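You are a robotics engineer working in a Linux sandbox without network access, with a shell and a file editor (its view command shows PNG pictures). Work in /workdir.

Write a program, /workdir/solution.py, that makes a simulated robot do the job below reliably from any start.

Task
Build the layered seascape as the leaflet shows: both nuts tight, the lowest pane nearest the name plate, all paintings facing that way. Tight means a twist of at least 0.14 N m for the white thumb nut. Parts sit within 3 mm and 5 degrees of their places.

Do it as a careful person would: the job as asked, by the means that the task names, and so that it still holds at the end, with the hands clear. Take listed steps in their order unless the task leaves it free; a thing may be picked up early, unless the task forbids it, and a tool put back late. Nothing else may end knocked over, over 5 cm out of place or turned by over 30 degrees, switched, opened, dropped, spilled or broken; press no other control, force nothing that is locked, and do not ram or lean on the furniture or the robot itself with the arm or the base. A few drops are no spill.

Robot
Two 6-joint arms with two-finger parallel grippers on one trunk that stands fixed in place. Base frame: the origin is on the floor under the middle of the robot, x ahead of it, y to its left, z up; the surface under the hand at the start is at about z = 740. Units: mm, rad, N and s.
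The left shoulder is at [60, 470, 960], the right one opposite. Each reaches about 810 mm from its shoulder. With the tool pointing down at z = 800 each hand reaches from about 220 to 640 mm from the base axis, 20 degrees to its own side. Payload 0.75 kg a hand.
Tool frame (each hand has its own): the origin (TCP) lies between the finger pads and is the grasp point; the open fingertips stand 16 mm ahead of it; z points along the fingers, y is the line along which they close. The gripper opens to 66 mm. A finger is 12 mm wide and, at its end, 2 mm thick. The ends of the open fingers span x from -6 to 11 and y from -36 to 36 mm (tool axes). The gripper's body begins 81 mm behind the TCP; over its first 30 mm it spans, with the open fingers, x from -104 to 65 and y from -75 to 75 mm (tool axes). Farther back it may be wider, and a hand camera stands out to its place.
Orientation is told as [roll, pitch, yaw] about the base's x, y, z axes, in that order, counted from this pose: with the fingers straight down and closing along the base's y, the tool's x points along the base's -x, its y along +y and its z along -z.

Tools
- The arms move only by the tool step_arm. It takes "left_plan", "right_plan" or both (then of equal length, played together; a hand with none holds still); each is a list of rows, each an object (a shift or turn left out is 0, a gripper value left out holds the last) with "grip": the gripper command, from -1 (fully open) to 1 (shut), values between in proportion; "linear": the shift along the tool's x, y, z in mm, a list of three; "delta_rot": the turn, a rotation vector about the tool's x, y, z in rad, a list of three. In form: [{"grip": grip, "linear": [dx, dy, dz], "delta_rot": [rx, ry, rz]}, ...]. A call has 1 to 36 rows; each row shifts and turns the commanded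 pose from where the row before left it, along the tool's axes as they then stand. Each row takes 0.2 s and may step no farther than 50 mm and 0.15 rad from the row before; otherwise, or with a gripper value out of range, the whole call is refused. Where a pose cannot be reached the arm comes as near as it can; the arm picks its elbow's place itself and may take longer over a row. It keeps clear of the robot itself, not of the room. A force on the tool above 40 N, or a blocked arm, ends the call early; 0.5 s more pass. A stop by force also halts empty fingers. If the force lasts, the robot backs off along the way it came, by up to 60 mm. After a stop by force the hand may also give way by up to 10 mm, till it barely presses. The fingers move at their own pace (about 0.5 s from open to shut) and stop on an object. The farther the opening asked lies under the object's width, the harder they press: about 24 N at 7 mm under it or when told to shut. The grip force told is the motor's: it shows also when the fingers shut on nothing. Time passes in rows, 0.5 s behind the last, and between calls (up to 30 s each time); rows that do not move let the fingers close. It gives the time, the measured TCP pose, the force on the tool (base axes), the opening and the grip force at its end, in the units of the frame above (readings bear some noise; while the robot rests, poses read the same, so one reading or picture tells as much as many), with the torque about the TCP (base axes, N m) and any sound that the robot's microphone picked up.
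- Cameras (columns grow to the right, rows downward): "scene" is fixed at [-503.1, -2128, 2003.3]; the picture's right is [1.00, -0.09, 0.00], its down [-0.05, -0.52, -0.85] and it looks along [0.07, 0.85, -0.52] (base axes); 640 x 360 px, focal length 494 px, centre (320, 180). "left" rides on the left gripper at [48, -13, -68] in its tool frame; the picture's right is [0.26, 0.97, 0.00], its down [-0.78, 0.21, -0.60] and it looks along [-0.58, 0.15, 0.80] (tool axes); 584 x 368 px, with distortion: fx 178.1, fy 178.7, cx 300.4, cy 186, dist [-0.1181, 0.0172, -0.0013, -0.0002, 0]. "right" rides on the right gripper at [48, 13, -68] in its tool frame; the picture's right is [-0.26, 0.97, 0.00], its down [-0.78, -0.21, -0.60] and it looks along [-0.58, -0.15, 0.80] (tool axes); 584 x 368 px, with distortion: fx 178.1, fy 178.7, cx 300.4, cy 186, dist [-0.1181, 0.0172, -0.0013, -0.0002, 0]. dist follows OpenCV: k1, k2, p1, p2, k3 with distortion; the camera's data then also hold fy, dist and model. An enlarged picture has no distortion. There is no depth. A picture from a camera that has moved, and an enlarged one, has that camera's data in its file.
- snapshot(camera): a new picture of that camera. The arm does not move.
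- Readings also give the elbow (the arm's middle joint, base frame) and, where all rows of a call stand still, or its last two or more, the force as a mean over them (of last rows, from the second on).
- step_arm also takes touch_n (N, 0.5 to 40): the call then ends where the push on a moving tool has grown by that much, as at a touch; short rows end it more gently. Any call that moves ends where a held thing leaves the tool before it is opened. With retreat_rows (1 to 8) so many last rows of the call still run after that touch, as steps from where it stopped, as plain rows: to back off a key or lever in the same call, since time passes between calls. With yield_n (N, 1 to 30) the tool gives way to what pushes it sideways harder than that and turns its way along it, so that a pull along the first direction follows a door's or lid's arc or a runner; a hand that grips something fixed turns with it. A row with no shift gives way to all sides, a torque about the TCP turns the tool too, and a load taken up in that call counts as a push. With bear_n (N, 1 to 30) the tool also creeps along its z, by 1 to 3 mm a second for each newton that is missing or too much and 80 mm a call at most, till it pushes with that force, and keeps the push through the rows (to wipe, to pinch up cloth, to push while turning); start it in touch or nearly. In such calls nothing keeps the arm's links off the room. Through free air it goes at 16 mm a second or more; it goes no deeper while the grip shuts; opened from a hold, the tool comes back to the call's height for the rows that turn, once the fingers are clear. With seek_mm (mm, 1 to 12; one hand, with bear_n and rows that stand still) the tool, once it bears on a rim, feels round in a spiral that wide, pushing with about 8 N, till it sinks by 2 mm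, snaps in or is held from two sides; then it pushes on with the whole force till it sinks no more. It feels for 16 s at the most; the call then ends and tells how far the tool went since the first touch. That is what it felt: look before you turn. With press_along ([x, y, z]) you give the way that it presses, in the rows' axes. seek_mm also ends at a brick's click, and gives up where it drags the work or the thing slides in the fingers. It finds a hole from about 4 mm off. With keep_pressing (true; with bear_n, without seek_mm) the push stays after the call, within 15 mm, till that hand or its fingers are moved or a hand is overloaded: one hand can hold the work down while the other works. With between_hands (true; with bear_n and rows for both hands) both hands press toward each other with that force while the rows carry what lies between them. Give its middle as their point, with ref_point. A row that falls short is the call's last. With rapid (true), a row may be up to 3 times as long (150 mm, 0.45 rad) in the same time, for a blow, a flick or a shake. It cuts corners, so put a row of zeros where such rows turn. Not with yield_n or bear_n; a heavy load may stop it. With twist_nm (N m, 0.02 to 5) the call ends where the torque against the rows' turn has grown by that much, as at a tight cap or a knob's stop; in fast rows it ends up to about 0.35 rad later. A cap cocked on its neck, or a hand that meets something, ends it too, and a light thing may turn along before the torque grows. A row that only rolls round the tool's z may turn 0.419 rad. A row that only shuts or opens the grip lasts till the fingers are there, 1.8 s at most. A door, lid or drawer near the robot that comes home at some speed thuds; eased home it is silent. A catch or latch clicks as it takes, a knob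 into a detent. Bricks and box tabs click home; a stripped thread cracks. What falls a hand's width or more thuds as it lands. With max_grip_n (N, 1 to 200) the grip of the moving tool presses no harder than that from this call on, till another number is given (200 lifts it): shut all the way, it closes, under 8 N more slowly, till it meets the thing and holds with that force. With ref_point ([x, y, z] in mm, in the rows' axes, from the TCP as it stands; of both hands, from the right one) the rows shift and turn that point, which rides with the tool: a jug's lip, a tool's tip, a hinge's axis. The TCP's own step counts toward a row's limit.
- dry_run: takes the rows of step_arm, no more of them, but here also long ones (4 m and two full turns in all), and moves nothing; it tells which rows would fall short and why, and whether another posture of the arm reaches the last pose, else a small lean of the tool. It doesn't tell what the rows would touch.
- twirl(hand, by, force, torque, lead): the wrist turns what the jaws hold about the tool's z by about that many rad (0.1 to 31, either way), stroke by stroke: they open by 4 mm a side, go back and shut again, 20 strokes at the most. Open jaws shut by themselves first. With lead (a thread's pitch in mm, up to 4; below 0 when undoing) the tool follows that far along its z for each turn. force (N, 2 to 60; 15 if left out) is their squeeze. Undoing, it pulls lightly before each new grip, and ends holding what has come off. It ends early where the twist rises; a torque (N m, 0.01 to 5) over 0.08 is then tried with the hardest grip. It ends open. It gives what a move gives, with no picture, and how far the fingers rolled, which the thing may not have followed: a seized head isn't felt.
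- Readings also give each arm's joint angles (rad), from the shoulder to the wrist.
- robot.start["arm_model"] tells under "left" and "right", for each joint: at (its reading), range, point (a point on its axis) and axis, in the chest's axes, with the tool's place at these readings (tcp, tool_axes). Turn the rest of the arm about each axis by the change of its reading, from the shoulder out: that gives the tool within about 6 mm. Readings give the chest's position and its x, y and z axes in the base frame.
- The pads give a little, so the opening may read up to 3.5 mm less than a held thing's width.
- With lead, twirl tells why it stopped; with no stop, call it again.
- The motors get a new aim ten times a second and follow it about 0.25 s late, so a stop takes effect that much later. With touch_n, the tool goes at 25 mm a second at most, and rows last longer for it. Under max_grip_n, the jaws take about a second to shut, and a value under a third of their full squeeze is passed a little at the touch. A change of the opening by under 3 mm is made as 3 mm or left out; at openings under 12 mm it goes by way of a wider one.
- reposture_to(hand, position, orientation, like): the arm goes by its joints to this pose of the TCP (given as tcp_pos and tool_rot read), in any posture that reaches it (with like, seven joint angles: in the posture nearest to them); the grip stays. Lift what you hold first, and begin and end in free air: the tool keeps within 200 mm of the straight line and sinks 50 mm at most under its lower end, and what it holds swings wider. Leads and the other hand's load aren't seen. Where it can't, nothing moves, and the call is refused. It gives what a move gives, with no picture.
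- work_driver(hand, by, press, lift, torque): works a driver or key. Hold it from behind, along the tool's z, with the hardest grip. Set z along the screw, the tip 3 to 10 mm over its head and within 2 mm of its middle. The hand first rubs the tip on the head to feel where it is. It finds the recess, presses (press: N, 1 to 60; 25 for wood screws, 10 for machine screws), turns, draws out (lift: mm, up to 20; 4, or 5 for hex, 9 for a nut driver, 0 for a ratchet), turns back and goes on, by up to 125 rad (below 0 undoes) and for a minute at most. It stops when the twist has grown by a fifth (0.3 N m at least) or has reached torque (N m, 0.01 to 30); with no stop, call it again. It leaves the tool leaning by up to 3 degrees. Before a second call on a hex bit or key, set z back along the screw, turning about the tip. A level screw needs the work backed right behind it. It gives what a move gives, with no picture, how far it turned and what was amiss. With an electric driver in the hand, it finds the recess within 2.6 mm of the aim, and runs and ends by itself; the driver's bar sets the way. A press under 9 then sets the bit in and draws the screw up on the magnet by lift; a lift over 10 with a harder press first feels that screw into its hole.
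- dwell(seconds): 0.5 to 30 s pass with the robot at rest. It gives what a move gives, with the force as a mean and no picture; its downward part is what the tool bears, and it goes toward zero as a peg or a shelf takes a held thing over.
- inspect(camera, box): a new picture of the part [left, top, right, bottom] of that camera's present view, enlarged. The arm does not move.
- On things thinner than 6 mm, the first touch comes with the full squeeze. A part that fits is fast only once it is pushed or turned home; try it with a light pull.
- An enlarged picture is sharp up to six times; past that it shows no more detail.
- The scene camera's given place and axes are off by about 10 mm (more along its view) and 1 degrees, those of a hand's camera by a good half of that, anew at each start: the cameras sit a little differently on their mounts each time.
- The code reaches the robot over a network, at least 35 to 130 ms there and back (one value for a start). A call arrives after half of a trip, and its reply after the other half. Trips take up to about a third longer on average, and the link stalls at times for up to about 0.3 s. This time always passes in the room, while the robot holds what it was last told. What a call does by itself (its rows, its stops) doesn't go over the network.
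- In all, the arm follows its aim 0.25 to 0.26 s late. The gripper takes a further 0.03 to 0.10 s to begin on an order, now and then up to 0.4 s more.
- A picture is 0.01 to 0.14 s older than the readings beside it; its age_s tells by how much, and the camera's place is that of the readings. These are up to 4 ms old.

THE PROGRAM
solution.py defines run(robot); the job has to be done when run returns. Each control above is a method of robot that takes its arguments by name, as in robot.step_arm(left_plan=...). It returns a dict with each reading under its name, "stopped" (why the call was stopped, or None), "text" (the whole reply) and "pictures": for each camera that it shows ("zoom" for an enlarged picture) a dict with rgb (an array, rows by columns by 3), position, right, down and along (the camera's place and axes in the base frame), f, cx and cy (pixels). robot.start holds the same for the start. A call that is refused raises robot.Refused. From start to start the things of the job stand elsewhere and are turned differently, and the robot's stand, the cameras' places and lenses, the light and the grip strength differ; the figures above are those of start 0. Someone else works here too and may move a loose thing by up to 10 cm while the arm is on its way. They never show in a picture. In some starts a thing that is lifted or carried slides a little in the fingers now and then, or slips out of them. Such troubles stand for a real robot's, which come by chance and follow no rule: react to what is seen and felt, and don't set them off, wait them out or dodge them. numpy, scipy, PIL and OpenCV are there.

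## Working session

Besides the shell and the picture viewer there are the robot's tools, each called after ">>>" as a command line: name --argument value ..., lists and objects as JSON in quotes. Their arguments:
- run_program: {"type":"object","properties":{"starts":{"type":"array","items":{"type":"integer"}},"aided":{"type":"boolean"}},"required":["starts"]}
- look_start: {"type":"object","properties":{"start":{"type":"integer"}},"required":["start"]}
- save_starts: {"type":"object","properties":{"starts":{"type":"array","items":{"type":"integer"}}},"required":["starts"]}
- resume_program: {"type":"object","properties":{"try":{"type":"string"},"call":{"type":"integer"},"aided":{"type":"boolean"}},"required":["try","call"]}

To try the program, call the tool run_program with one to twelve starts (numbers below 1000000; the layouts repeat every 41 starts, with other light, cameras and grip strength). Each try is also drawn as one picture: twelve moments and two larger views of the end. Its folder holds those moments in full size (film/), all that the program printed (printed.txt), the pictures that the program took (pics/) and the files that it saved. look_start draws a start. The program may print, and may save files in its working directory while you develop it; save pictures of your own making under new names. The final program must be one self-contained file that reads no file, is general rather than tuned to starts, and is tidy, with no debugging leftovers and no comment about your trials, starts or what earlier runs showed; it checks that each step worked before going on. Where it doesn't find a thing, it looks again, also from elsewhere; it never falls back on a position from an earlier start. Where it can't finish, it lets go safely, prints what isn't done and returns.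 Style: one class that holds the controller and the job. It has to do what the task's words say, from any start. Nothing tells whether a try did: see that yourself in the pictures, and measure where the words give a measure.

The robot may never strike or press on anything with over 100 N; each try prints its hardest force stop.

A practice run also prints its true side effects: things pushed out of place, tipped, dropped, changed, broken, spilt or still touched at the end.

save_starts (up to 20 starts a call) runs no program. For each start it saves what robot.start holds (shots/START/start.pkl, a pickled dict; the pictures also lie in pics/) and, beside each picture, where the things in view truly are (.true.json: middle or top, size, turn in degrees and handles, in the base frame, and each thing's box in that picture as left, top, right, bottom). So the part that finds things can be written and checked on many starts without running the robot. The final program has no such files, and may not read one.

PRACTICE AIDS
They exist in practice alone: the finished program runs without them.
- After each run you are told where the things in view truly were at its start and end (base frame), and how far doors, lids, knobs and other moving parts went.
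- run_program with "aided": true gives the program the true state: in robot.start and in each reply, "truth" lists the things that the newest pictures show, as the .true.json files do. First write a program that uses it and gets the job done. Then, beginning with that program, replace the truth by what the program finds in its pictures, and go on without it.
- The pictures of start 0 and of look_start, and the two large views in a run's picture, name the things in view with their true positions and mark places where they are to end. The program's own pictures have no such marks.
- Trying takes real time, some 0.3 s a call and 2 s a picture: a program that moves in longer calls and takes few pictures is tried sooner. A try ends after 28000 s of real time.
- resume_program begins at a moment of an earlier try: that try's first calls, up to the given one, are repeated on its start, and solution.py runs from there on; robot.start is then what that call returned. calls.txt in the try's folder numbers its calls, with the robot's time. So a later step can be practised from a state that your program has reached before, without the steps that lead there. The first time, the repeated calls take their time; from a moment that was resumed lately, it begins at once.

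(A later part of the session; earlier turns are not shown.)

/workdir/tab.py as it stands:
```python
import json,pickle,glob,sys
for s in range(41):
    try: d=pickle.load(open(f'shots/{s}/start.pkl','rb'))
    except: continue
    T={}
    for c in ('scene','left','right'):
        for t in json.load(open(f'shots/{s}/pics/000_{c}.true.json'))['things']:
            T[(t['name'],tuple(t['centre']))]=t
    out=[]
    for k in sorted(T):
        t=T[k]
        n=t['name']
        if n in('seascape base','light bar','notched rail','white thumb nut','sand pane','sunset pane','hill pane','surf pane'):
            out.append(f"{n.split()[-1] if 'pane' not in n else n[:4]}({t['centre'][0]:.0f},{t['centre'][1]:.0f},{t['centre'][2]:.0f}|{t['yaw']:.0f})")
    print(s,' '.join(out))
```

View /workdir/start0/pics/000_scene.png

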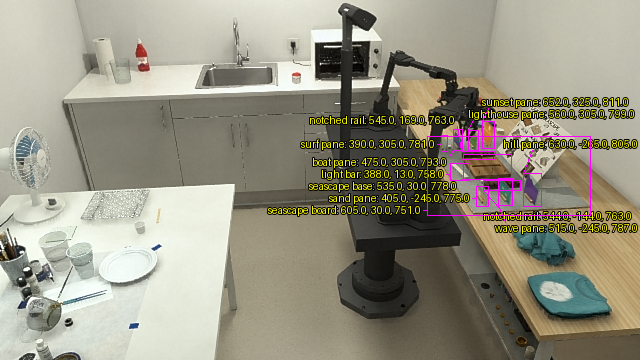

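```bash
cd /workdir && ls runs runs/007_start0 runs/007_start0/pics | head -120; python3 tab.py; cat shots/0/pics/000_scene.true.json | head -c 5000
```

```text
runs:
002_start1
004_start0
005_start0
006_start0
007_start0
008_start0
008_start19
008_start30
009_start0
010_start0
010_start19
011_start24

runs/007_start0:
calls.txt
film
film.png
log.pkl
pics
printed.txt
solution.py

runs/007_start0/pics:
000_left.json
000_left.png
000_right.json
000_right.png
000_scene.json
000_scene.png
003_left.json
003_left.png
004_zoom.json
004_zoom.png
005_zoom.json
005_zoom.png
009_left.json
009_left.png
010_zoom.json
010_zoom.png
011_zoom.json
011_zoom.png
012_zoom.json
012_zoom.png
013_zoom.json
013_zoom.png
016_left.json
016_left.png
017_zoom.json
017_zoom.png
018_zoom.json
018_zoom.png
019_zoom.json
019_zoom.png
020_zoom.json
020_zoom.png
024_zoom.json
024_zoom.png
025_zoom.json
025_zoom.png
031_right.json
031_right.png
032_zoom.json
032_zoom.png
033_zoom.json
033_zoom.png
034_zoom.json
034_zoom.png
035_zoom.json
035_zoom.png
036_zoom.json
036_zoom.png
0 hill(630,-265,805|-90) bar(388,13,758|10) rail(544,-144,763|91) rail(545,169,763|90) sand(405,-245,775|-90) base(535,30,778|-90) suns(652,325,811|-90) surf(390,305,781|-90) nut(422,285,759|-178) nut(466,-101,759|167)
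1 hill(634,-270,805|-89) bar(390,34,758|7) rail(523,177,763|-110) rail(547,-115,763|-89) sand(409,-253,775|-89) base(535,24,778|-89) suns(648,320,811|-89) surf(386,297,781|-89) nut(340,254,759|17) nut(467,-219,759|-22)
2 hill(573,-252,805|-90) bar(327,42,758|0) rail(487,182,763|90) rail(488,-97,763|-90) sand(348,-233,775|-90) base(477,42,778|-90) suns(594,338,811|-90) surf(332,317,781|-90) nut(284,162,759|100) nut(469,320,759|-176)
3 hill(572,-263,805|-90) bar(298,-63,758|6) rail(484,171,763|90) rail(486,-108,763|-90) sand(347,-244,775|-90) base(475,31,778|-90) suns(591,327,811|-90) surf(329,306,781|-90) nut(346,-72,759|39) nut(351,220,759|-175)
4 hill(621,-271,805|-91) bar(370,65,758|-152) rail(539,-113,763|-91) rail(544,165,763|89) sand(396,-247,775|-91) base(531,26,778|-91) suns(654,319,811|-91) surf(391,304,781|-91) nut(420,204,759|76) nut(459,-198,759|127)
5 hill(635,-281,805|-89) bar(376,-80,758|-164) rail(478,180,763|85) rail(548,-126,763|-89) sand(410,-264,775|-89) base(535,13,778|-89) suns(648,310,811|-89) surf(386,285,781|-89) nut(343,210,759|65) nut(706,-221,759|-53)
6 hill(624,-257,805|-86) bar(327,125,758|-168) rail(486,-116,763|-74) rail(507,170,763|94) sand(398,-253,775|-86) base(507,31,778|-86) suns(603,333,811|-86) surf(343,294,781|-86) nut(308,258,759|-45) nut(347,-164,759|-152)
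7 hill(627,-266,805|-89) bar(388,6,758|-175) rail(535,167,763|91) rail(540,-112,763|-89) sand(402,-250,775|-89) base(527,27,778|-89) suns(639,324,811|-89) surf(377,300,781|-89) nut(331,280,759|159) nut(338,-171,759|-34)
8 hill(580,-315,805|-90) bar(336,-68,758|-177) rail(299,290,763|175) rail(495,-159,763|-90) sand(355,-295,775|-90) base(485,-20,778|-90) suns(603,275,811|-90) surf(340,255,781|-90) nut(375,277,759|30) nut(430,-261,759|27)
9 hill(592,-153,805|-88) bar(337,133,758|2) rail(491,278,763|92) rail(502,0,763|-88) sand(367,-141,775|-88) base(487,139,778|-88) suns(593,438,811|-88) surf(332,408,781|-88) nut(289,80,759|-85) nut(358,14,759|51)
10 hill(621,-277,805|-91) bar(351,5,758|-172) rail(538,-120,763|-91) rail(542,158,763|89) sand(396,-254,775|-91) base(530,19,778|-91) suns(652,312,811|-91) surf(389,296,781|-91) nut(434,206,759|-133)
11 hill(578,-312,805|-89) bar(330,-19,758|1) rail(489,122,763|91) rail(492,-157,763|-89) sand(353,-294,775|-89) base(480,-18,778|-89) suns(595,279,811|-89) surf(333,256,781|-89) nut(294,-168,759|-113) nut(389,334,759|-65)
12 hill(630,-265,805|-90) bar(385,30,758|0) rail(459,-184,763|-166) rail(523,194,763|-104) sand(405,-245,775|-90) base(535,30,778|-90) suns(652,325,811|-90) surf(390,305,781|-90) nut(345,288,759|-107) nut(364,-219,759|-116)
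13 hill(616,-284,805|-90) bar(371,12,758|0) rail(531,-128,763|-90) rail(531,151,763|90) sand(391,-264,775|-90) base(521,11,778|-90) suns(639,306,811|-90) surf(377,287,781|-90) nut(360,180,759|64) nut(492,226,759|147)
14 hill(618,-270,805|-90) bar(354,41,758|167) rail(533,165,763|90) rail(537,-215,763|-2) sand(393,-250,775|-90) base(523,25,778|-90) suns(640,320,811|-90) surf(377,300,781|-90) nut(372,148,759|-7) nut(409,204,759|140)
15 hill(630,-262,805|-89) bar(361,-61,758|-169) rail(540,171,763|91) rail(543,-107,763|-89) sand(405,-245,775|-89) base(532,32,778|-89) suns(646,328,811|-89) surf(383,305,781|-89) nut(415,205,759|-178) nut(438,-195,759|-32)
16 hill(597,-333,805|-88) bar(342,-47,758|2) rail(497,98,763|92) rail(507,-180,763|-88) sand(371,-321,775|-88) base(492,-42,778|-88) suns(599,257,811|-88) surf(337,228,781|-88) nut(386,254,759|-42) nut(505,-230,759|91)
17 hill(563,-167,805|-86) bar(304,75,758|4) rail(441,-57,763|88) rail(448,260,763|94) sand(338,-164,775|-86) base(448,120,778|-86) suns(544,423,811|-86) surf(284,384,781|-86) nut(414,307,759|-129) nut(517,-129,759|-38)
18 hill(569,-319,805|-91) bar(304,-105,758|-3) rail(443,-177,763|92) rail(495,117,763|89) sand(344,-294,775|-91) base(508,-47,778|-177) suns(606,270,811|-91) surf(343,256,781|-91) nut(380,-279,759|-171) nut(388,326,759|110)
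19 hill(580,-315,805|-90) bar(313,-47,758|4) rail(495,-159,763|-90) rail(495,119,763|90) sand(355,-295,775|-90) base(485,-20,778|-90) suns(603,275,811|-90) surf(340,255,781|-90) nut(417,356,759|-9)
20 hill(566,-116,805|-90) bar(328,205,758|172) rail(483,41,763|-90) rail(485,319,763|90) sand(342,-94,775|-90) base(474,180,778|-90) suns(594,474,811|-90) surf(331,456,781|-90) nut(285,53,759|-82) nut(326,89,759|-125)
21 hill(575,-331,805|-90) bar(310,88,758|14) rail(492,103,763|90) rail(496,-187,763|-76) sand(350,-310,775|-90) base(481,-36,778|-90) suns(600,259,811|-90) surf(337,240,781|-90) nut(297,-282,759|-56) nut(377,316,759|124)
22 hill(587,-262,805|-88) bar(352,-14,758|4) rail(490,169,763|92) rail(498,-109,763|-88) sand(362,-249,775|-88) base(484,30,778|-88) suns(593,328,811|-88) surf(331,301,781|-88) nut(313,141,759|-162) nut(407,-164,759|-111)
23 hill(585,-242,805|-89) bar(333,48,758|1) rail(370,205,763|100) rail(497,-88,763|-89) sand(360,-227,775|-89) base(502,53,778|-96) suns(594,349,811|-89) surf(332,323,781|-89) nut(311,-163,759|100) nut(389,319,759|-93)
24 hill(630,-265,805|-90) bar(434,278,758|-10) rail(514,-133,763|85) rail(545,169,763|90) sand(405,-245,775|-90) base(433,40,778|90) suns(653,325,811|-90) surf(390,305,781|-90) nut(421,167,759|-38) nut(564,-221,759|149)
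25 hill(578,-276,805|-90) bar(335,83,758|171) rail(493,-120,763|-90) rail(494,158,763|90) sand(353,-256,775|-90) base(483,19,778|-90) suns(601,314,811|-90) surf(339,294,781|-90) nut(293,-59,759|-101) nut(361,-146,759|-128)
26 hill(627,-273,805|-90) bar(344,-61,758|-2) rail(538,161,763|90) rail(540,-118,763|-90) sand(402,-255,775|-90) base(529,21,778|-90) suns(644,317,811|-90) surf(382,295,781|-90) nut(416,177,759|-94) nut(430,-193,759|27)
27 hill(578,-312,805|-89) bar(329,-19,758|1) rail(488,122,763|91) rail(491,-157,763|-89) sand(353,-294,775|-89) base(479,-18,778|-89) suns(594,279,811|-89) surf(331,256,781|-89) nut(359,333,759|-98)
28 hill(554,-160,805|-87) bar(277,155,758|-175) rail(452,289,763|109) rail(462,-9,763|-87) sand(329,-151,775|-87) base(445,130,778|-87) suns(549,430,811|-87) surf(287,398,781|-87) nut(303,17,759|60) nut(394,-119,759|-136)
29 hill(580,-315,805|-90) bar(330,-57,758|-4) rail(495,-159,763|-90) rail(495,119,763|90) sand(355,-295,775|-90) base(485,-20,778|-90) suns(602,275,811|-90) surf(340,255,781|-90) nut(437,-255,759|-5) nut(456,372,749|35)
30 hill(530,-315,805|-90) bar(307,-62,758|-173) rail(445,-159,763|-90) rail(445,119,763|90) sand(305,-295,775|-90) base(435,-20,778|-90) suns(552,275,811|-90) surf(290,255,781|-90) nut(271,172,759|-92) nut(401,322,759|-5)
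31 hill(558,-262,805|-87) bar(300,22,758|3) rail(453,168,763|93) rail(622,-293,763|-13) sand(332,-252,775|-87) base(450,29,778|-87) suns(554,329,811|-87) surf(293,297,781|-87) nut(288,136,759|-158) nut(323,-163,759|15)
32 hill(639,-327,805|-89) bar(405,-62,758|-1) rail(547,106,763|91) rail(551,-172,763|-89) sand(413,-310,775|-89) base(539,-33,778|-89) suns(652,264,811|-89) surf(390,240,781|-89) nut(543,341,759|24) nut(598,-289,759|10)
33 hill(578,-318,805|-90) bar(331,-25,758|0) rail(490,116,763|90) rail(492,-163,763|-90) sand(353,-300,775|-90) base(481,-24,778|-90) suns(596,272,811|-90) surf(334,250,781|-90) nut(288,-135,759|156) nut(294,270,759|30)
34 hill(576,-271,805|-90) bar(329,22,758|0) rail(427,-147,763|84) rail(488,162,763|90) sand(351,-253,775|-90) base(479,23,778|-90) suns(594,319,811|-90) surf(332,297,781|-90) nut(453,212,759|172) nut(531,-237,759|8)
35 hill(628,-282,805|-90) bar(376,3,758|-152) rail(470,-183,763|1) rail(546,153,763|90) sand(404,-261,775|-90) base(535,14,778|-90) suns(654,308,811|-90) surf(392,289,781|-90) nut(367,122,759|162) nut(554,-224,759|-30)
36 hill(625,-253,805|-90) bar(344,32,758|-177) rail(541,181,763|90) rail(552,-131,763|-86) sand(400,-233,775|-90) base(530,42,778|-90) suns(648,337,811|-90) surf(386,317,781|-90) nut(367,-129,759|0) nut(443,273,759|-108)
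37 hill(627,-264,805|-90) bar(352,-178,758|-4) rail(543,-108,763|-90) rail(545,170,763|90) sand(402,-243,775|-90) base(474,34,778|-11) suns(654,326,811|-90) surf(391,307,781|-90) nut(349,178,759|-165) nut(455,-188,759|96)
38 hill(575,-325,805|-90) bar(317,-26,758|-27) rail(487,109,763|90) rail(489,-170,763|-90) sand(349,-306,775|-90) base(478,-31,778|-90) suns(594,265,811|-90) surf(332,244,781|-90) nut(324,-139,759|-155) nut(386,379,750|3)
39 hill(631,-270,805|-90) bar(407,-1,758|3) rail(423,228,763|-2) rail(475,-208,763|-2) sand(406,-251,775|-90) base(535,25,778|-90) suns(651,320,811|-90) surf(388,299,781|-90) nut(525,308,759|37) nut(573,-222,759|75)
{"time_s": 0.0, "things": [{"name": "seascape base", "centre": [535.0, 30.0, 778.0], "size": [184.0, 184.0, 56.0], "yaw": -90.0, "tilt": 0, "foot_top_z": [750.0, 806.0], "box": [463, 154, 511, 179]}, {"name": "light bar", "centre": [388.0, 13.0, 758.0], "size": [22.0, 150.0, 16.0], "yaw": 10.0, "tilt": 0, "foot_top_z": [750.0, 766.0], "box": [450, 163, 469, 180]}, {"name": "notched rail", "centre": [545.0, 169.0, 763.0], "size": [34.0, 172.0, 26.0], "yaw": 90.0, "tilt": 0, "foot_top_z": [750.0, 776.0], "box": [461, 151, 495, 159]}, {"name": "notched rail", "centre": [544.0, -144.0, 763.0], "size": [34.0, 172.0, 26.0], "yaw": 91.0, "tilt": 0, "foot_top_z": [750.0, 776.0], "box": [483, 180, 520, 190]}, {"name": "sand pane", "centre": [405.0, -245.0, 775.0], "size": [120.0, 5.0, 50.0], "yaw": -90.0, "tilt": 0, "foot_top_z": [750.0, 800.0], "box": [476, 186, 488, 206]}, {"name": "surf pane", "centre": [390.0, 305.0, 781.0], "size": [120.0, 5.0, 62.0], "yaw": -90.0, "tilt": 0, "foot_top_z": [750.0, 812.0], "box": [441, 135, 447, 151]}, {"name": "wave pane", "centre": [515.0, -245.0, 787.0], "size": [120.0, 5.0, 74.0], "yaw": -90.0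, "tilt": 0, "foot_top_z": [750.0, 824.0], "box": [498, 178, 512, 205]}, {"name": "boat pane", "centre": [475.0, 305.0, 793.0], "size": [120.0, 5.0, 86.0], "yaw": -90.0, "tilt": 0, "foot_top_z": [750.0, 836.0], "box": [453, 129, 462, 150]}, {"name": "lighthouse pane", "centre": [560.0, 305.0, 799.0], "size": [120.0, 5.0, 98.0], "yaw": -90.0, "tilt": 0, "foot_top_z": [750.0, 848.0], "box": [468, 130, 478, 150]}, {"name": "hill pane", "centre": [630.0, -265.0, 805.0], "size": [120.0, 5.0, 110.0], "yaw": -90.0, "tilt": 0, "foot_top_z": [750.0, 860.0], "box": [523, 173, 541, 206]}, {"name": "sunset pane", "centre": [652.0, 325.0, 811.0], "size": [120.0, 5.0, 122.0], "yaw": -90.0, "tilt": 2, "foot_top_z": [750.0, 872.0], "box": [482, 121, 494, 148]}, {"name": "white thumb nut", "centre": [466.0, -101.0, 759.0], "size": [20.0, 20.0, 18.0], "yaw": 167.0, "tilt": 0, "foot_top_z": [750.0, 768.0]}, {"name": "white thumb nut", "centre": [422.0, 285.0, 759.0], "size": [20.0, 20.0, 18.0], "yaw": -178.0, "tilt": 0, "foot_top_z": [750.0, 768.0]}, {"name": "seascape board", "centre": [605.0, 30.0, 751.0], "size": [760.0, 550.0, 22.0], "yaw": -90.0, "tilt": 0, "foot_top_z": [740.0, 762.0], "box": [427, 136, 590, 215]}]}
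```

```bash
cd /workdir && cat mont.py; ls runs/007_start0/pics/*.png | tr '\n' ' '; python3 mont.py /tmp/m1.png 3 0 1 $(ls runs/007_start0/pics/*.png | sed -n 4,15p); python3 mont.py /tmp/m2.png 3 0 1 $(ls runs/007_start0/pics/*.png | sed -n 16,27p); cat dev/t7.py dev/e4.py
```

```text
import sys
from PIL import Image, ImageDraw
def mont(files,out,cols=2,rot=False,scale=1.0):
    ims=[Image.open(f).convert('RGB') for f in files]
    if rot: ims=[i.rotate(180) for i in ims]
    if scale!=1: ims=[i.resize((int(i.width*scale),int(i.height*scale)),Image.LANCZOS) for i in ims]
    w=max(i.width for i in ims);h=max(i.height for i in ims)
    rows=(len(ims)+cols-1)//cols
    M=Image.new('RGB',(w*cols,h*rows))
    d=ImageDraw.Draw(M)
    for k,i in enumerate(ims):
        M.paste(i,((k%cols)*w,(k//cols)*h)); d.text(((k%cols)*w+3,(k//cols)*h+3),files[k].split('/')[-1],fill=(255,0,0))
    M.save(out)
if __name__=='__main__':
    a=sys.argv
    mont(a[5:],a[1],int(a[2]),a[3]=='1',float(a[4]))
runs/007_start0/pics/000_left.png runs/007_start0/pics/000_right.png runs/007_start0/pics/000_scene.png runs/007_start0/pics/003_left.png runs/007_start0/pics/004_zoom.png runs/007_start0/pics/005_zoom.png runs/007_start0/pics/009_left.png runs/007_start0/pics/010_zoom.png runs/007_start0/pics/011_zoom.png runs/007_start0/pics/012_zoom.png runs/007_start0/pics/013_zoom.png runs/007_start0/pics/016_left.png runs/007_start0/pics/017_zoom.png runs/007_start0/pics/018_zoom.png runs/007_start0/pics/019_zoom.png runs/007_start0/pics/020_zoom.png runs/007_start0/pics/024_zoom.png runs/007_start0/pics/025_zoom.png runs/007_start0/pics/031_right.png runs/007_start0/pics/032_zoom.png runs/007_start0/pics/033_zoom.png runs/007_start0/pics/034_zoom.png runs/007_start0/pics/035_zoom.png runs/007_start0/pics/036_zoom.png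 from v0 import *
from scipy.optimize import least_squares
np.set_printoptions(suppress=True,linewidth=200,precision=2)
V=[]
for k,(st,h) in enumerate([(s,h) for s in(0,19,30) for h in('left','right')]):
    for e in pickle.load(open(f'../runs/008_start{st}/log.pkl','rb')):
        if e['tag']=='f' and e['cam']==h:
            v=View(e['pic']); v.k_=k; v.o=e['last'][h+'_opening']; v.mount=inv(T(rpy(e['last'][h+'_tool_rot']),e['last'][h+'_tcp_pos']))@v.T; V.append(v)
print(V[0].mount,V[6].mount)
v=V[0]
def back(v,u,y):
    x=cv2.undistortPoints(np.array([[[ (u[0]+.5)/1.5-.5,(u[1]+.5)/1.5-.5]]]),np.array([[v.f[0],0,v.c[0]],[0,v.f[1],v.c[1]],[0,0,1]]),v.k)[0,0]
    d=v.mount[:3,:3]@np.r_[x,1]; o=v.mount[:3,3]; return o+d*(y-o[1])/d[1]
for u,y in(((360,205),-33),((361,233),-33),((245,465),-33),((222,480),-33),((543,250),33),((531,267),33),((571,505),33),((590,515),33)): print(u,back(v,u,y))
# wedge: tip xa,xb,t,zt ; at z=-30 inner x0,x1 outer x2,x3,w
def verts(p,s,o):
    xa,xb,t,zt,x0,x1,x2,x3,w,y0,y1=p
    P=np.array([[xa,y0,zt],[xb,y0,zt],[xb,t,zt],[xa,t,zt],[x0,y1,-20],[x1,y1,-20],[x3,w,-20],[x2,w,-20]]); P[:,1]=s*(P[:,1]+o/2); return P
def sil(v,P,M):
    C=ap(M,P); x=C[:,:2]/C[:,2:]; hull=cv2.convexHull(x.astype(np.float32),returnPoints=False)[:,0]
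    return [(a,b) for a,b in zip(hull,np.roll(hull,-1)) if min(a,b)<4]
x=np.r_[-6,6,2,16,-12,12,-12,12,18,0,0,np.zeros(36)]
x[11:].reshape(6,6)[:,3:]=[[.1,-.8,-.7],[2.8,3,-.7],[-2,2.2,5.2],[7.5,-4,-2],[.6,-2.6,1],[4.8,-2.8,2.3]]; xm=x[11:].copy()
Mof=lambda x,v:inv(v.mount@T(rv(x[11+6*v.k_:14+6*v.k_]),x[14+6*v.k_:17+6*v.k_]))
for R in(20,14,10,8,6,4,3,3,3,3,2,2,2):
    obs=[]
    for v in V:
        if v.o<10: continue
        for s in(-1,1):
            P=verts(x[:11],s,v.o);M=Mof(x,v); cen=v.px(ap(M,P.mean(0)))
            for a,b in sil(v,P,M):
                L=np.linalg.norm(P[a]-P[b]); t=np.linspace(.15,.75,max(2,int(L/1.5)))[:,None]
                if a>3: t=1-t
                C=ap(M,P[a]*(1-t)+P[b]*t); u=v.px(C); d=u[-1]-u[0] ; n=np.tile(d[::-1]*[1,-1]/np.linalg.norm(d),(len(u),1))
                off,g=v.search(u,n,R); w=g*np.exp(-.5*(off/(.6*R))**2); j=w.argmax(1); r=np.arange(len(u)); ok=(g[r,j]>.15)&(u>2).all(1)&(u<[580,364]).all(1)
                if ok.any(): obs.append((v,s,a,b,t[ok],(u+off[r,j][:,None]*n)[ok],n[ok]))
    def res(x):
        r=[];Ms={}
        for v,s,a,b,t,q,n in obs:
            P=verts(x[:11],s,v.o); M=Ms.setdefault(v.k_,None)
            if M is None: M=Ms[v.k_]=Mof(x,v)
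            r.append(((v.px(ap(M,P[a]*(1-t)+P[b]*t))-q)*n).sum(1))
        return np.r_[np.concatenate(r),(x[11:]-xm)/np.tile([.003]*3+[.7]*3,6),(x[:11]-[-6,6,2,16,-12,12,-12,12,18,0,0])/10]
    s=least_squares(res,x,loss='cauchy',f_scale=max(.7,R/5),max_nfev=25,x_scale="jac"); x=s.x; print(R,np.median(abs(s.fun)).round(2),x[:11])
print(x[11:].reshape(6,6)*[57,57,57,1,1,1])
ims=[]
for v in (V[0],V[3],V[6],V[9]):
    ims.append(draw(v,[(Shape([verts(x[:11],s,v.o) for s in(-1,1)],step=1.5),Mof(x,v))],1.5))
sheet(ims,'../pics/m.png',2)
def run(robot):
    np.set_printoptions(suppress=True,precision=1,linewidth=200)
    x=X(robot); h='left'; p=np.array([420,60,850.]); R=tool(0,(10,-10))
    def show(tag,r):
        q,Q=x.pose(h); print(tag,r['t'],q-p,np.round(np.degrees(lg(Q@R.T)),2).tolist(),r[h+'_wrist_force'],r['stopped'])
    def st(rows,tag,**k): show(tag,x.call('step_arm',left_plan=rows,**k))
    def lin(d): return {'linear':(R.T@np.array(d,float)).tolist()}
    x.go(h,p,R,it=1)
    st([{}],'zero'); st([{}]*5,'zero5'); show('dwell',x.call('dwell',seconds=2))
    for d in ([1,0,0],[-1,0,0],[0,1,0],[0,0,-1],[0,0,1]):
        for i in range(5): st([lin(d)],str(d))
    print('closed loop')
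    for k in range(3):
        st([lin(np.array([[20,0,20],[-20,20,20],[0,0,30]][k]))],'away')
        for i in range(4):
            st(x.rows(h,p,R),'fix')
    print('dither')
    for k in range(3):
        rows=[]
        for a in (6,4,2.5,1.5):
            rows+=[lin([a,a,a]),lin([-2*a,-2*a,-2*a]),lin([a,a,a])]
        st(rows,'dither')
        st(x.rows(h,p,R),'fix')
    print('slow descent')
    for k in range(3):
        st([lin([0,0,30])],'up'); st([lin([0,0,-3])]*10,'down')
    st([lin([0,0,30])],'up'); st([lin([0,0,-10])]*3,'down touch',touch_n=5)
    st([lin([0,0,-10])]*12,'down touch',touch_n=5)
    st([{}],'zero');st([{}],'zero')
    st([lin([0,0,-1])]*3,'more');st([lin([0,0,-1])]*3,'more')
    st([lin([0,0,10])]*3,'up')
    st([{}]*10,'bear',bear_n=5); print(x.last['text'])
    st([lin([0,0,10])]*3,'up')
    print(robot.dry_run(left_plan=[lin([300,0,0])])['text'])
```

View /tmp/m1.png

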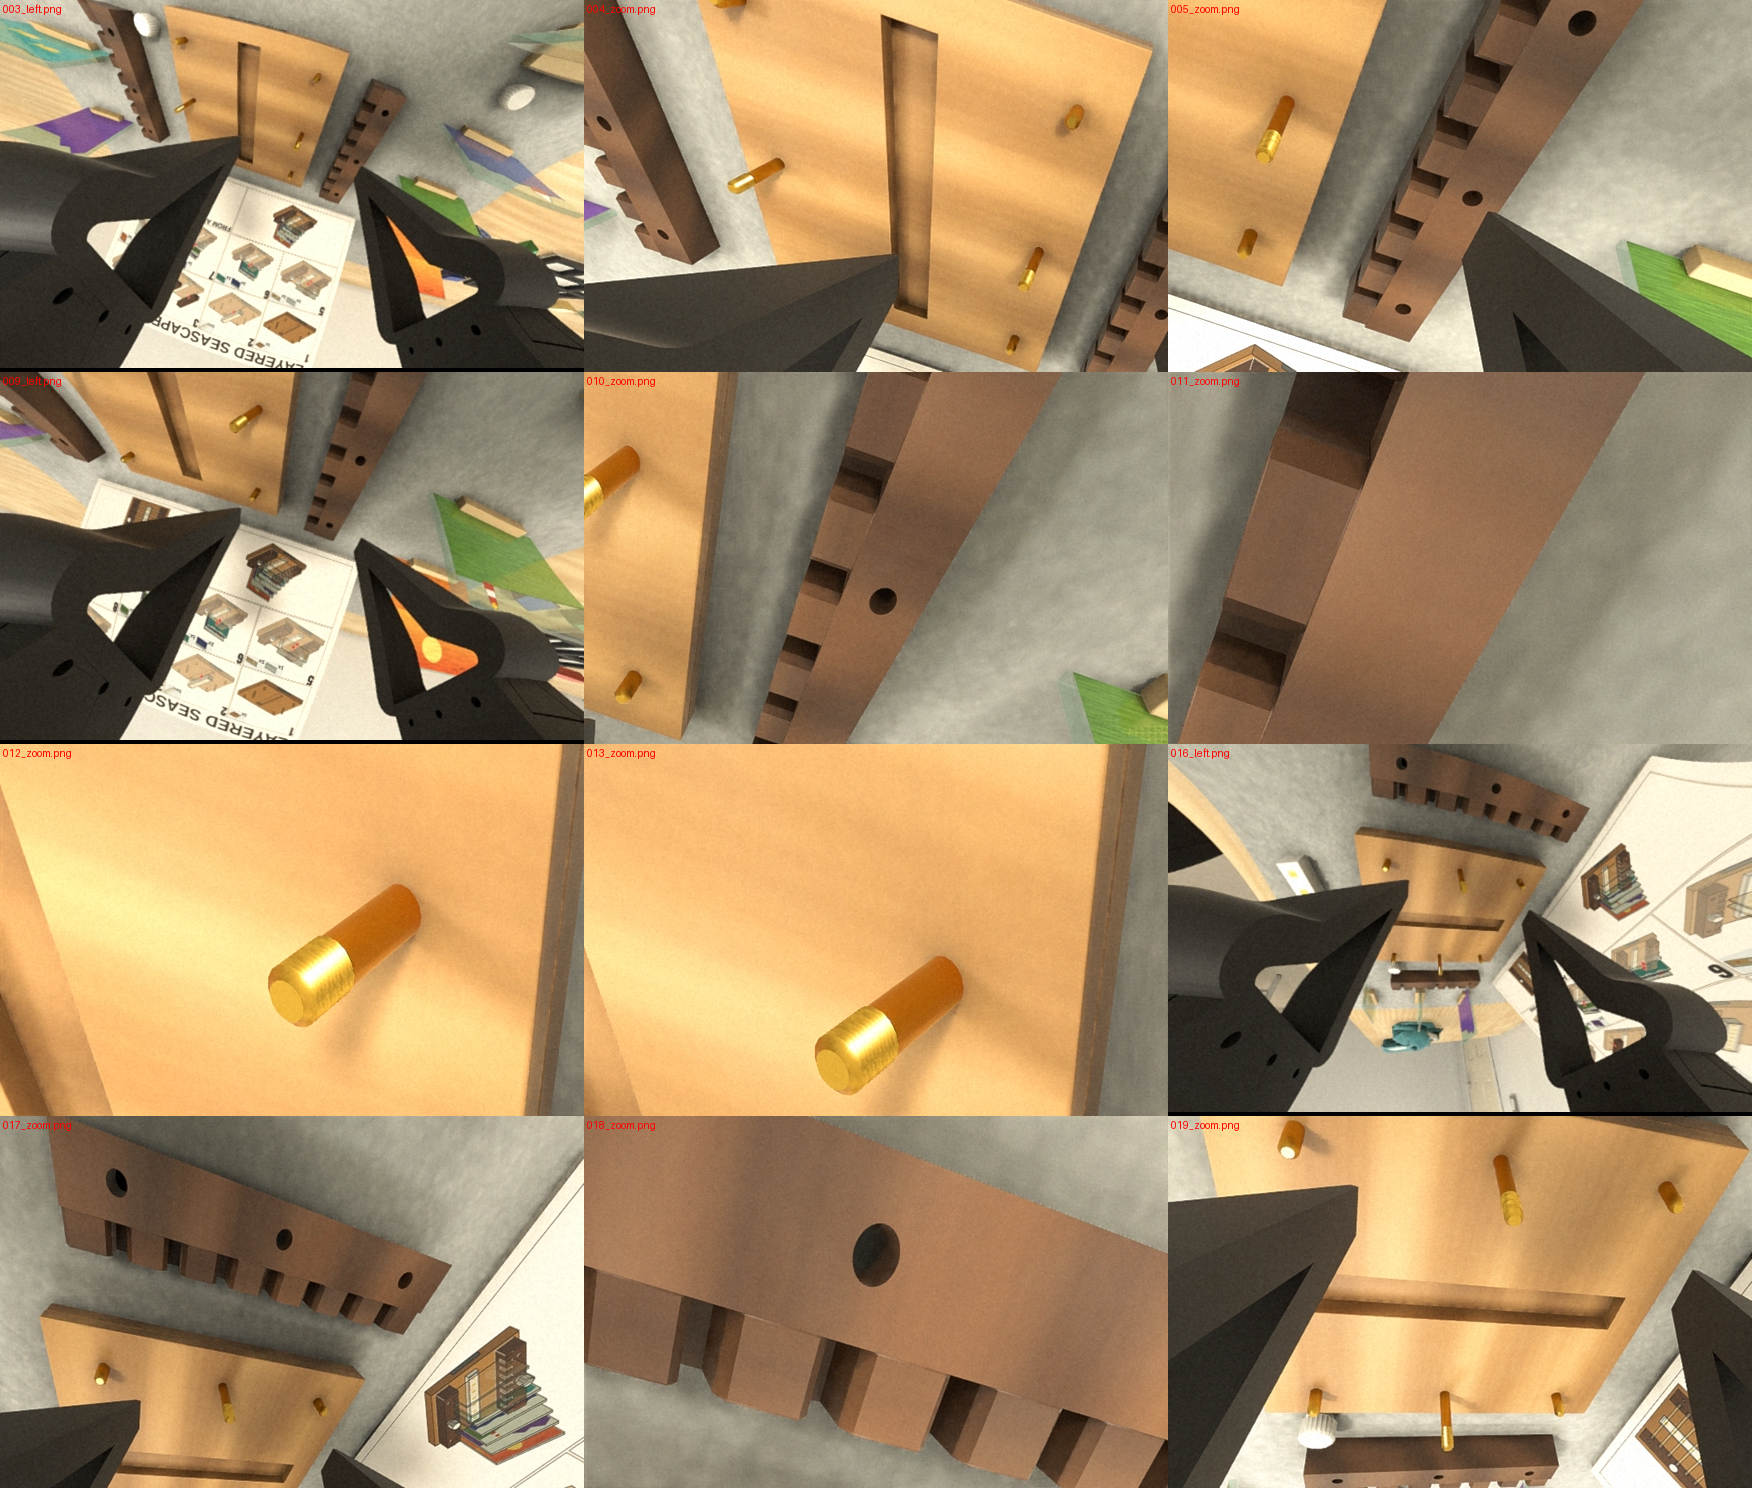

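View /tmp/m2.png

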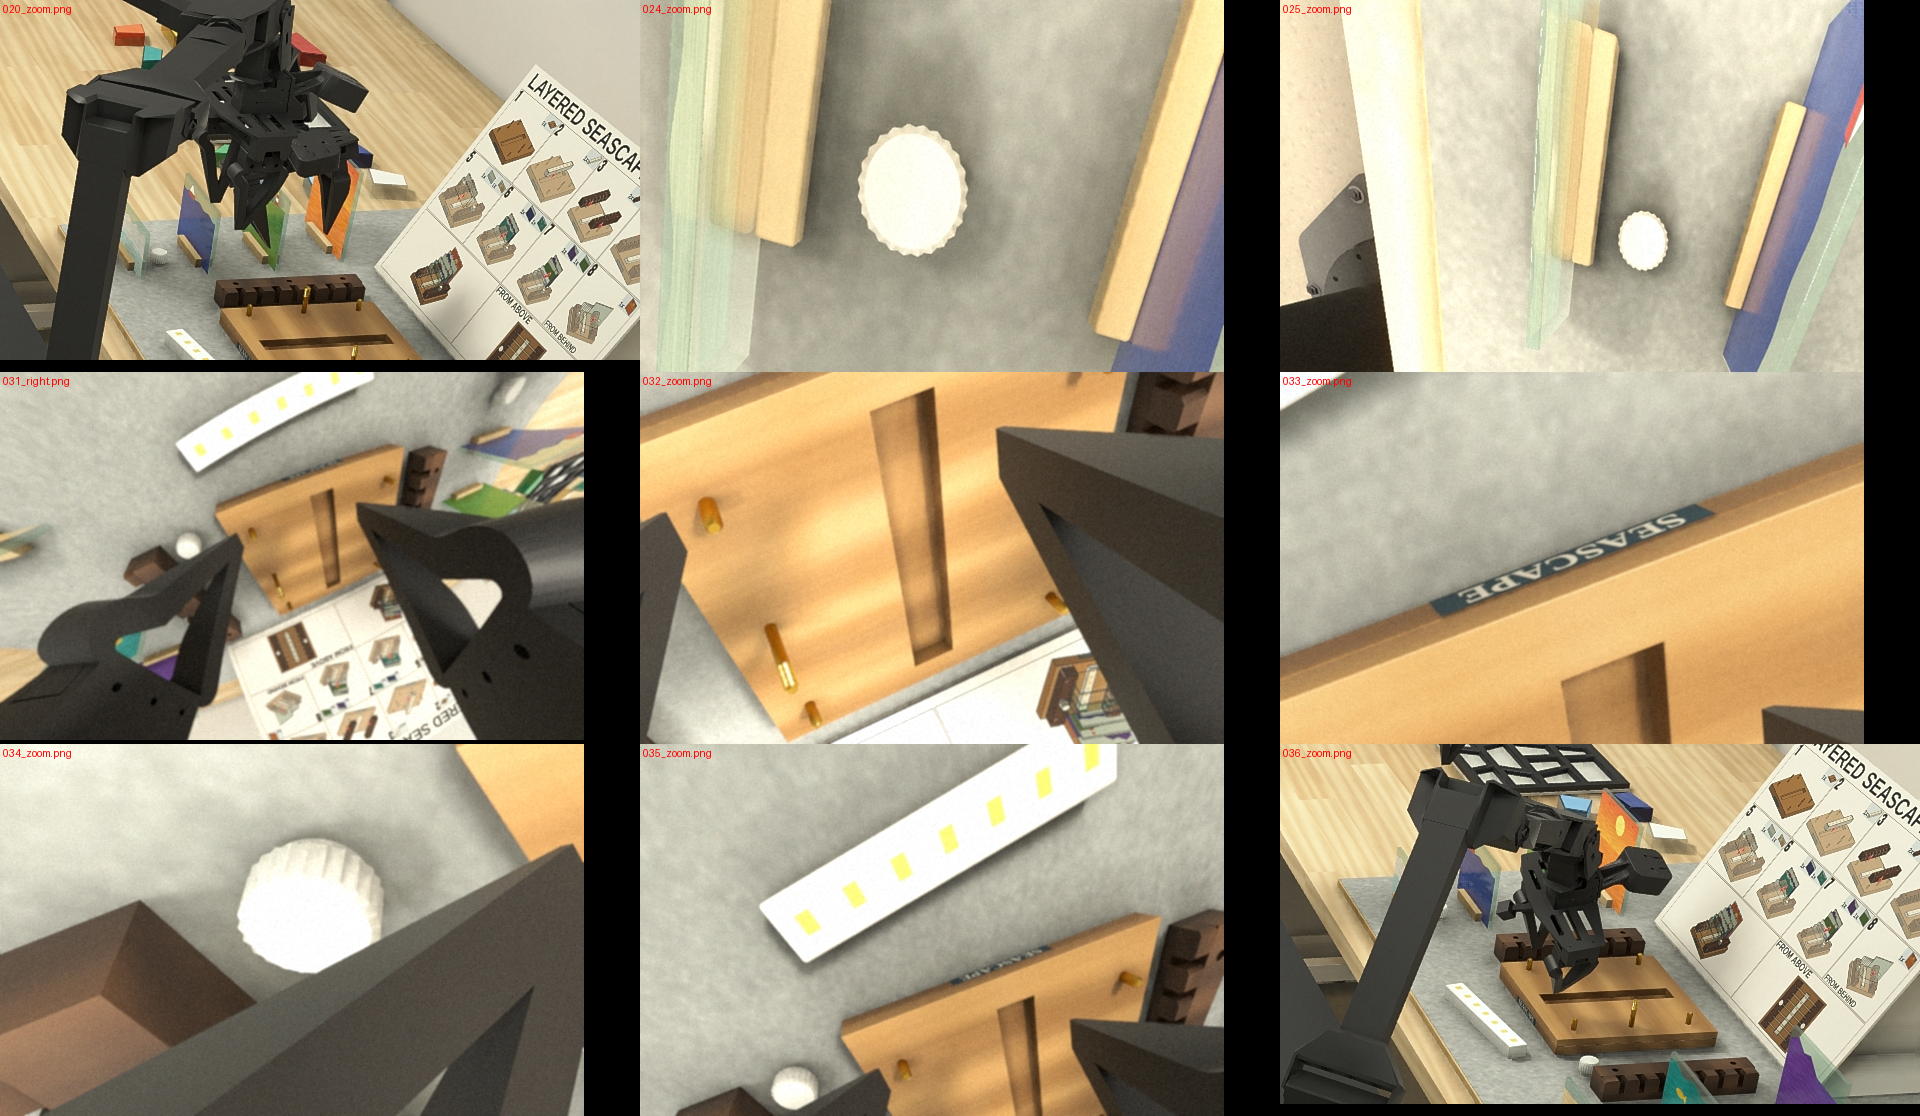

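```bash
cd /workdir && cat dev/e5.py dev/t6.py; head -60 runs/009_start0/printed.txt | cut -c1-150; python3 - <<'E'
import pickle,numpy as np,json
for s in (0,5,12,19,30,38):
    d=pickle.load(open(f'shots/{s}/start.pkl','rb'))
    print(s,d['chest position'],d['chest axes'][0],d['left_tcp_pos'],d['pictures']['left']['position'],d['pictures']['left']['right'],d['arm_model']['left']['point'][0])
for s in range(40):
  for c in ('left','right'):
    for t in json.load(open(f'shots/{s}/pics/000_{c}.true.json'))['things']:
        if s<2 and not any(k in t['name'] for k in('pane','rail','nut','bar')): print(s,t)
E
```

```text
def run(robot):
    x=X(robot); D=[]
    try:
      for P,lean,yaw in (([400,60,850],(10,10),0),([480,60,870],(0,25),60),([330,200,900],(0,0),-40)):
        C={};q0={}
        for h,sg in(('left',1),('right',-1)):
            C[h]=Tm(tool(-yaw*sg,(lean[0],-sg*lean[1])),[P[0],sg*(P[1]+100),P[2]+80])
            r=x.call('reposture_to',hand=h,position=C[h][:3,3].tolist(),orientation=torpy(C[h][:3,:3]).tolist()); q0[h]=ik(sg,C[h]); print(r['text'],q0[h])
        amp=np.array([.03,.07,.07,.07,.07,.07])
        s=np.r_[np.linspace(0,1,6)[1:],np.linspace(1,-1,17)[1:],np.linspace(-1,1,17)[1:],1,1,1,-1,-1,1,1]
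        for a in s:
            k={};qc={}
            for h,sg in(('left',1),('right',-1)):
                qc[h]=q0[h]+a*amp*[1,-1,1,1,1,1]; N=fk(sg,qc[h]); d=np.linalg.inv(C[h])@N; n=1 if np.linalg.norm(d[:3,3])<40 else 3
                w=lg(d[:3,:3]); k[h+'_plan']=[{'linear':(rv(w*i/3).T@d[:3,3]/3).tolist(),'delta_rot':(w/3).tolist()} for i in range(3)]; C[h]=N
            r=x.call('step_arm',**k); D.append((qc,{a:b for a,b in r.items() if a!='pictures'}))
    finally: pickle.dump(D,open('log.pkl','wb'))
from v0 import *
L=pickle.load(open('../runs/008_start0/log.pkl','rb')); ims=[]
for e in L:
    if e['tag']=='f' and e['cam']=='left' and e['box'] is None:
        im=cv2.resize((255*(e['pic']['rgb']/255.)**.6).astype(np.uint8),None,fx=1.5,fy=1.5,interpolation=cv2.INTER_CUBIC); ims.append(im); print(e['last']['left_opening'])
for e in L:
    if e['tag']=='f' and e['cam']=='left' and e['box'] is not None and e['last']['left_opening']<40 and e['last']['left_opening']>10:
        ims.append(cv2.resize((255*(e['pic']['rgb']/255.)**.6).astype(np.uint8),None,fx=1.5,fy=1.5,interpolation=cv2.INTER_CUBIC))
sheet(ims,'../pics/m.png',2)
go left [-1.9  1.4  3.9] [ 0.2  0.3 -0.1] None [] [-11.2, 12.0, 2.0]
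zero 3.1 [-0.5  0.5  4.2] [0.02, -0.08, -0.08] [-7.9, 8.2, 1.9] None
zero5 4.6 [-0.2  0.4  4.2] [0.02, -0.08, -0.08] [-6.2, 7.7, 2.8] None
dwell 7.2 [0.4 0.5 4.1] [-0.09, -0.14, -0.1] [-6.1, 6.3, 1.6] None
[1, 0, 0] 8.1 [0.5 0.4 4.1] [-0.09, -0.14, -0.1] [-9.0, 11.4, 1.1] None
[1, 0, 0] 8.8 [ 0.8 -0.1  4. ] [-0.09, -0.14, -0.1] [-12.0, 14.7, 1.0] None
[1, 0, 0] 9.6 [1.2 0.  4.1] [-0.09, -0.14, 0.02] [-12.0, 12.1, 0.3] None
[1, 0, 0] 10.4 [3.  0.  3.7] [-0.2, -0.25, -0.0] [-13.6, 12.6, -0.4] None
[1, 0, 0] 11.2 [ 3.5 -0.6  3.6] [-0.09, -0.25, 0.02] [-12.2, 13.2, 0.5] None
[-1, 0, 0] 11.9 [ 3.7 -0.6  3.6] [-0.2, -0.25, -0.0] [-5.0, 6.0, 2.1] None
[-1, 0, 0] 12.7 [ 3.7 -0.7  3.6] [-0.2, -0.25, -0.0] [-5.9, 6.2, 2.0] None
[-1, 0, 0] 13.4 [ 3.7 -0.7  3.5] [-0.2, -0.25, 0.06] [-1.0, 1.8, 1.6] None
[-1, 0, 0] 14.2 [ 3.1 -1.1  3.4] [-0.21, -0.14, 0.06] [3.6, -4.6, 3.0] None
[-1, 0, 0] 15.0 [ 2.4 -0.4  2.2] [0.02, -0.08, 0.1] [6.2, -6.0, 2.7] None
[0, 1, 0] 15.7 [2.1 0.  1.4] [0.02, -0.08, 0.1] [6.8, -6.4, 2.9] None
[0, 1, 0] 16.5 [ 1.   0.8 -0.5] [0.19, 0.04, 0.07] [7.3, -8.6, 1.7] None
[0, 1, 0] 17.3 [ 0.4  1.7 -1.8] [0.3, 0.27, 0.09] [7.6, -9.8, 1.8] None
[0, 1, 0] 18.1 [-0.2  2.7 -2.9] [0.41, 0.27, 0.11] [6.4, -10.6, 0.8] None
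[0, 1, 0] 18.9 [-0.2  3.4 -3.7] [0.46, 0.33, 0.0] [9.3, -10.7, 0.3] None
[0, 0, -1] 19.6 [ 0.   4.2 -4.4] [0.47, 0.27, 0.0] [8.1, -10.2, 0.6] None
[0, 0, -1] 20.4 [-0.3  4.5 -5.2] [0.47, 0.27, 0.0] [8.9, -9.8, 1.1] None
[0, 0, -1] 21.2 [-0.6  4.6 -5.9] [0.46, 0.33, 0.0] [8.3, -8.6, 0.9] None
[0, 0, -1] 21.9 [-0.4  4.5 -5.9] [0.47, 0.27, 0.0] [3.7, -3.9, 1.0] None
[0, 0, -1] 22.7 [-0.1  4.5 -6.5] [0.3, 0.16, -0.03] [7.3, -8.5, 1.1] None
[0, 0, 1] 23.5 [-0.2  4.7 -6.7] [0.3, 0.16, -0.03] [5.5, -6.8, 0.7] None
[0, 0, 1] 24.2 [-0.3  4.7 -6.7] [0.41, 0.16, -0.01] [0.7, -1.8, -0.7] None
[0, 0, 1] 25.0 [-0.4  5.  -6.7] [0.41, 0.27, -0.01] [0.5, -0.1, -3.2] None
[0, 0, 1] 25.8 [-1.   5.5 -7. ] [0.58, 0.39, 0.02] [-1.0, -0.1, -2.5] None
[0, 0, 1] 26.5 [-1.1  5.6 -7. ] [0.58, 0.39, 0.02] [0.4, -1.5, -2.6] None
closed loop
away 27.3 [17.2  6.6 16.9] [0.35, 0.16, -0.02] [-10.5, 9.8, -1.7] None
fix 28.0 [ 5.4 -1.2  7. ] [-0.38, -0.08, -0.03] [5.5, -5.7, 3.5] None
fix 28.8 [-0.9 -0.1 -2.7] [-0.09, -0.19, 0.08] [6.7, -6.3, 2.6] None
fix 29.6 [-2.2  1.6 -2.6] [0.46, 0.33, 0.12] [-9.7, 11.4, -0.9] None
fix 30.4 [-1.   0.  -1.1] [0.3, 0.16, 0.03] [-8.7, 9.6, -1.6] None
away 31.1 [-18.5  17.8   7.7] [0.97, 0.85, 0.2] [13.0, -13.3, -1.9] None
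fix 32.1 [-4.5  1.2 18.7] [-1.26, -1.07, -0.32] [-12.4, 12.5, -0.5] None
fix 32.9 [ 1.5 -3.   0.2] [-0.09, -0.08, -0.1] [-12.1, 13.4, 1.0] None
fix 33.6 [ 1.5 -1.2 -2.8] [0.13, 0.15, 0.06] [6.1, -7.7, 3.2] None
fix 34.4 [-0.4  1.  -6.1] [0.46, 0.44, 0.0] [8.1, -10.7, 1.1] None
away 35.2 [-2.6  5.   9.1] [1.7, 1.43, -0.03] [-0.9, 0.7, -7.9] None
fix 36.0 [ 3.1 -2.2  9.3] [-0.65, -0.49, -0.08] [12.4, -13.7, -2.1] None
fix 36.7 [ 2.  -0.6  4.4] [-0.76, -0.61, -0.1] [9.6, -11.5, 0.0] None
fix 37.5 [0.1 0.3 3.2] [-0.2, -0.43, 0.4] [2.2, -1.1, -2.0] None
fix 38.3 [-1.6 -0.2  3. ] [-0.26, -0.03, 0.05] [-6.9, 8.1, -0.9] None
dither
dither 41.2 [-1.3  0.   3. ] [-0.32, -0.08, -0.14] [-0.3, 1.8, 1.0] None
fix 42.0 [-1.2 -0.3  4. ] [-0.1, 0.04, -0.1] [-12.5, 14.6, -1.5] None
dither 44.9 [-0.5  0.4  2. ] [0.13, 0.27, -0.06] [-5.4, 4.9, 0.8] None
fix 45.9 [ 1.9 -1.   2.5] [-0.37, -0.48, -0.03] [1.6, -1.2, 3.3] None
dither 48.9 [ 1.3 -0.2 -0.1] [-0.09, -0.14, 0.02] [-4.0, 3.8, 1.2] None
fix 49.6 [ 1.2 -0.2 -0.3] [-0.09, -0.14, 0.02] [4.7, -6.0, 2.2] None
slow descent
up 50.4 [-3.7  5.4  6.7] [1.64, 1.26, 0.02] [-0.3, 2.2, -8.2] None
down 53.0 [ 0.9 -1.1  5.5] [-0.48, -0.49, -0.11] [3.9, -4.0, 5.5] None
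up 53.7 [-3.   4.5  8.8] [1.47, 1.2, -0.01] [-2.1, 2.0, -7.5] None
down 56.3 [ 2.1 -2.2  7.5] [-0.59, -0.55, -0.07] [2.6, -2.4, 5.9] None
up 57.1 [-3.   4.3  8.8] [1.59, 1.15, 0.07] [-1.0, 1.1, -7.8] None
down 59.6 [ 1.2 -1.3  6.2] [-0.48, -0.43, -0.05] [3.4, -3.4, 4.8] None
up 60.4 [-3.6  4.8  8.2] [1.64, 1.26, 0.08] [-0.3, 1.3, -7.8] None
0 [-0.0, 0.1, 960.0] [1.0, 0.0004, 0.0] [326.4, 138.0, 1025.1] [ 279.9  124.9 1093.4] [-0.257   0.9663  0.0106] [60.0, 470.0, -48.0]
5 [-0.1, 0.1, 960.0] [1.0, 0.0, 0.0] [338.5, 103.7, 1048.8] [ 293.    90.4 1116. ] [-0.2568  0.9664  0.0118] [60.0, 470.0, -48.1]
12 [-0.1, -0.1, 960.0] [1.0, 0.0004, 0.0] [350.5, 683.9, 953.2] [ 304.2  672.8 1022.8] [-0.2568  0.9664 -0.0127] [60.0, 470.0, -48.1]
19 [-0.1, 0.1, 960.1] [1.0, 0.0, 0.0] [342.7, 89.9, 994.4] [ 296.4   76.2 1062.5] [-0.2545  0.9669  0.015 ] [60.0, 470.0, -48.0]
30 [0.1, 0.1, 959.9] [1.0, 0.0004, 0.0] [343.2, 87.9, 1001.0] [ 296.5   75.3 1069.1] [-0.2569  0.9664  0.0124] [60.0, 470.0, -48.0]
38 [-0.1, 0.1, 960.1] [1.0, 0.0, 0.0] [350.6, 53.0, 1013.5] [ 302.8   40.  1081.7] [-0.2558  0.9667  0.0135] [60.0, 470.0, -48.1]
0 {'name': 'seascape base', 'centre': [535.0, 30.0, 778.0], 'size': [184.0, 184.0, 56.0], 'yaw': -90.0, 'tilt': 0, 'foot_top_z': [750.0, 806.0], 'box': [185, 122, 280, 211]}
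0 {'name': 'seascape board', 'centre': [605.0, 30.0, 751.0], 'size': [760.0, 550.0, 22.0], 'yaw': -90.0, 'tilt': 0, 'foot_top_z': [740.0, 762.0], 'box': [-32, -7, 426, 258]}
0 {'name': 'seascape base', 'centre': [535.0, 30.0, 778.0], 'size': [184.0, 184.0, 56.0], 'yaw': -90.0, 'tilt': 0, 'foot_top_z': [750.0, 806.0], 'box': [368, 118, 458, 204]}
0 {'name': 'seascape board', 'centre': [605.0, 30.0, 751.0], 'size': [760.0, 550.0, 22.0], 'yaw': -90.0, 'tilt': 0, 'foot_top_z': [740.0, 762.0], 'box': [228, 15, 625, 257]}
1 {'name': 'seascape base', 'centre': [535.0, 24.0, 778.0], 'size': [184.0, 184.0, 56.0], 'yaw': -89.0, 'tilt': 0, 'foot_top_z': [750.0, 806.0], 'box': [200, 161, 277, 229]}
1 {'name': 'seascape base', 'centre': [535.0, 24.0, 778.0], 'size': [184.0, 184.0, 56.0], 'yaw': -89.0, 'tilt': 0, 'foot_top_z': [750.0, 806.0], 'box': [405, 70, 520, 173]}
```

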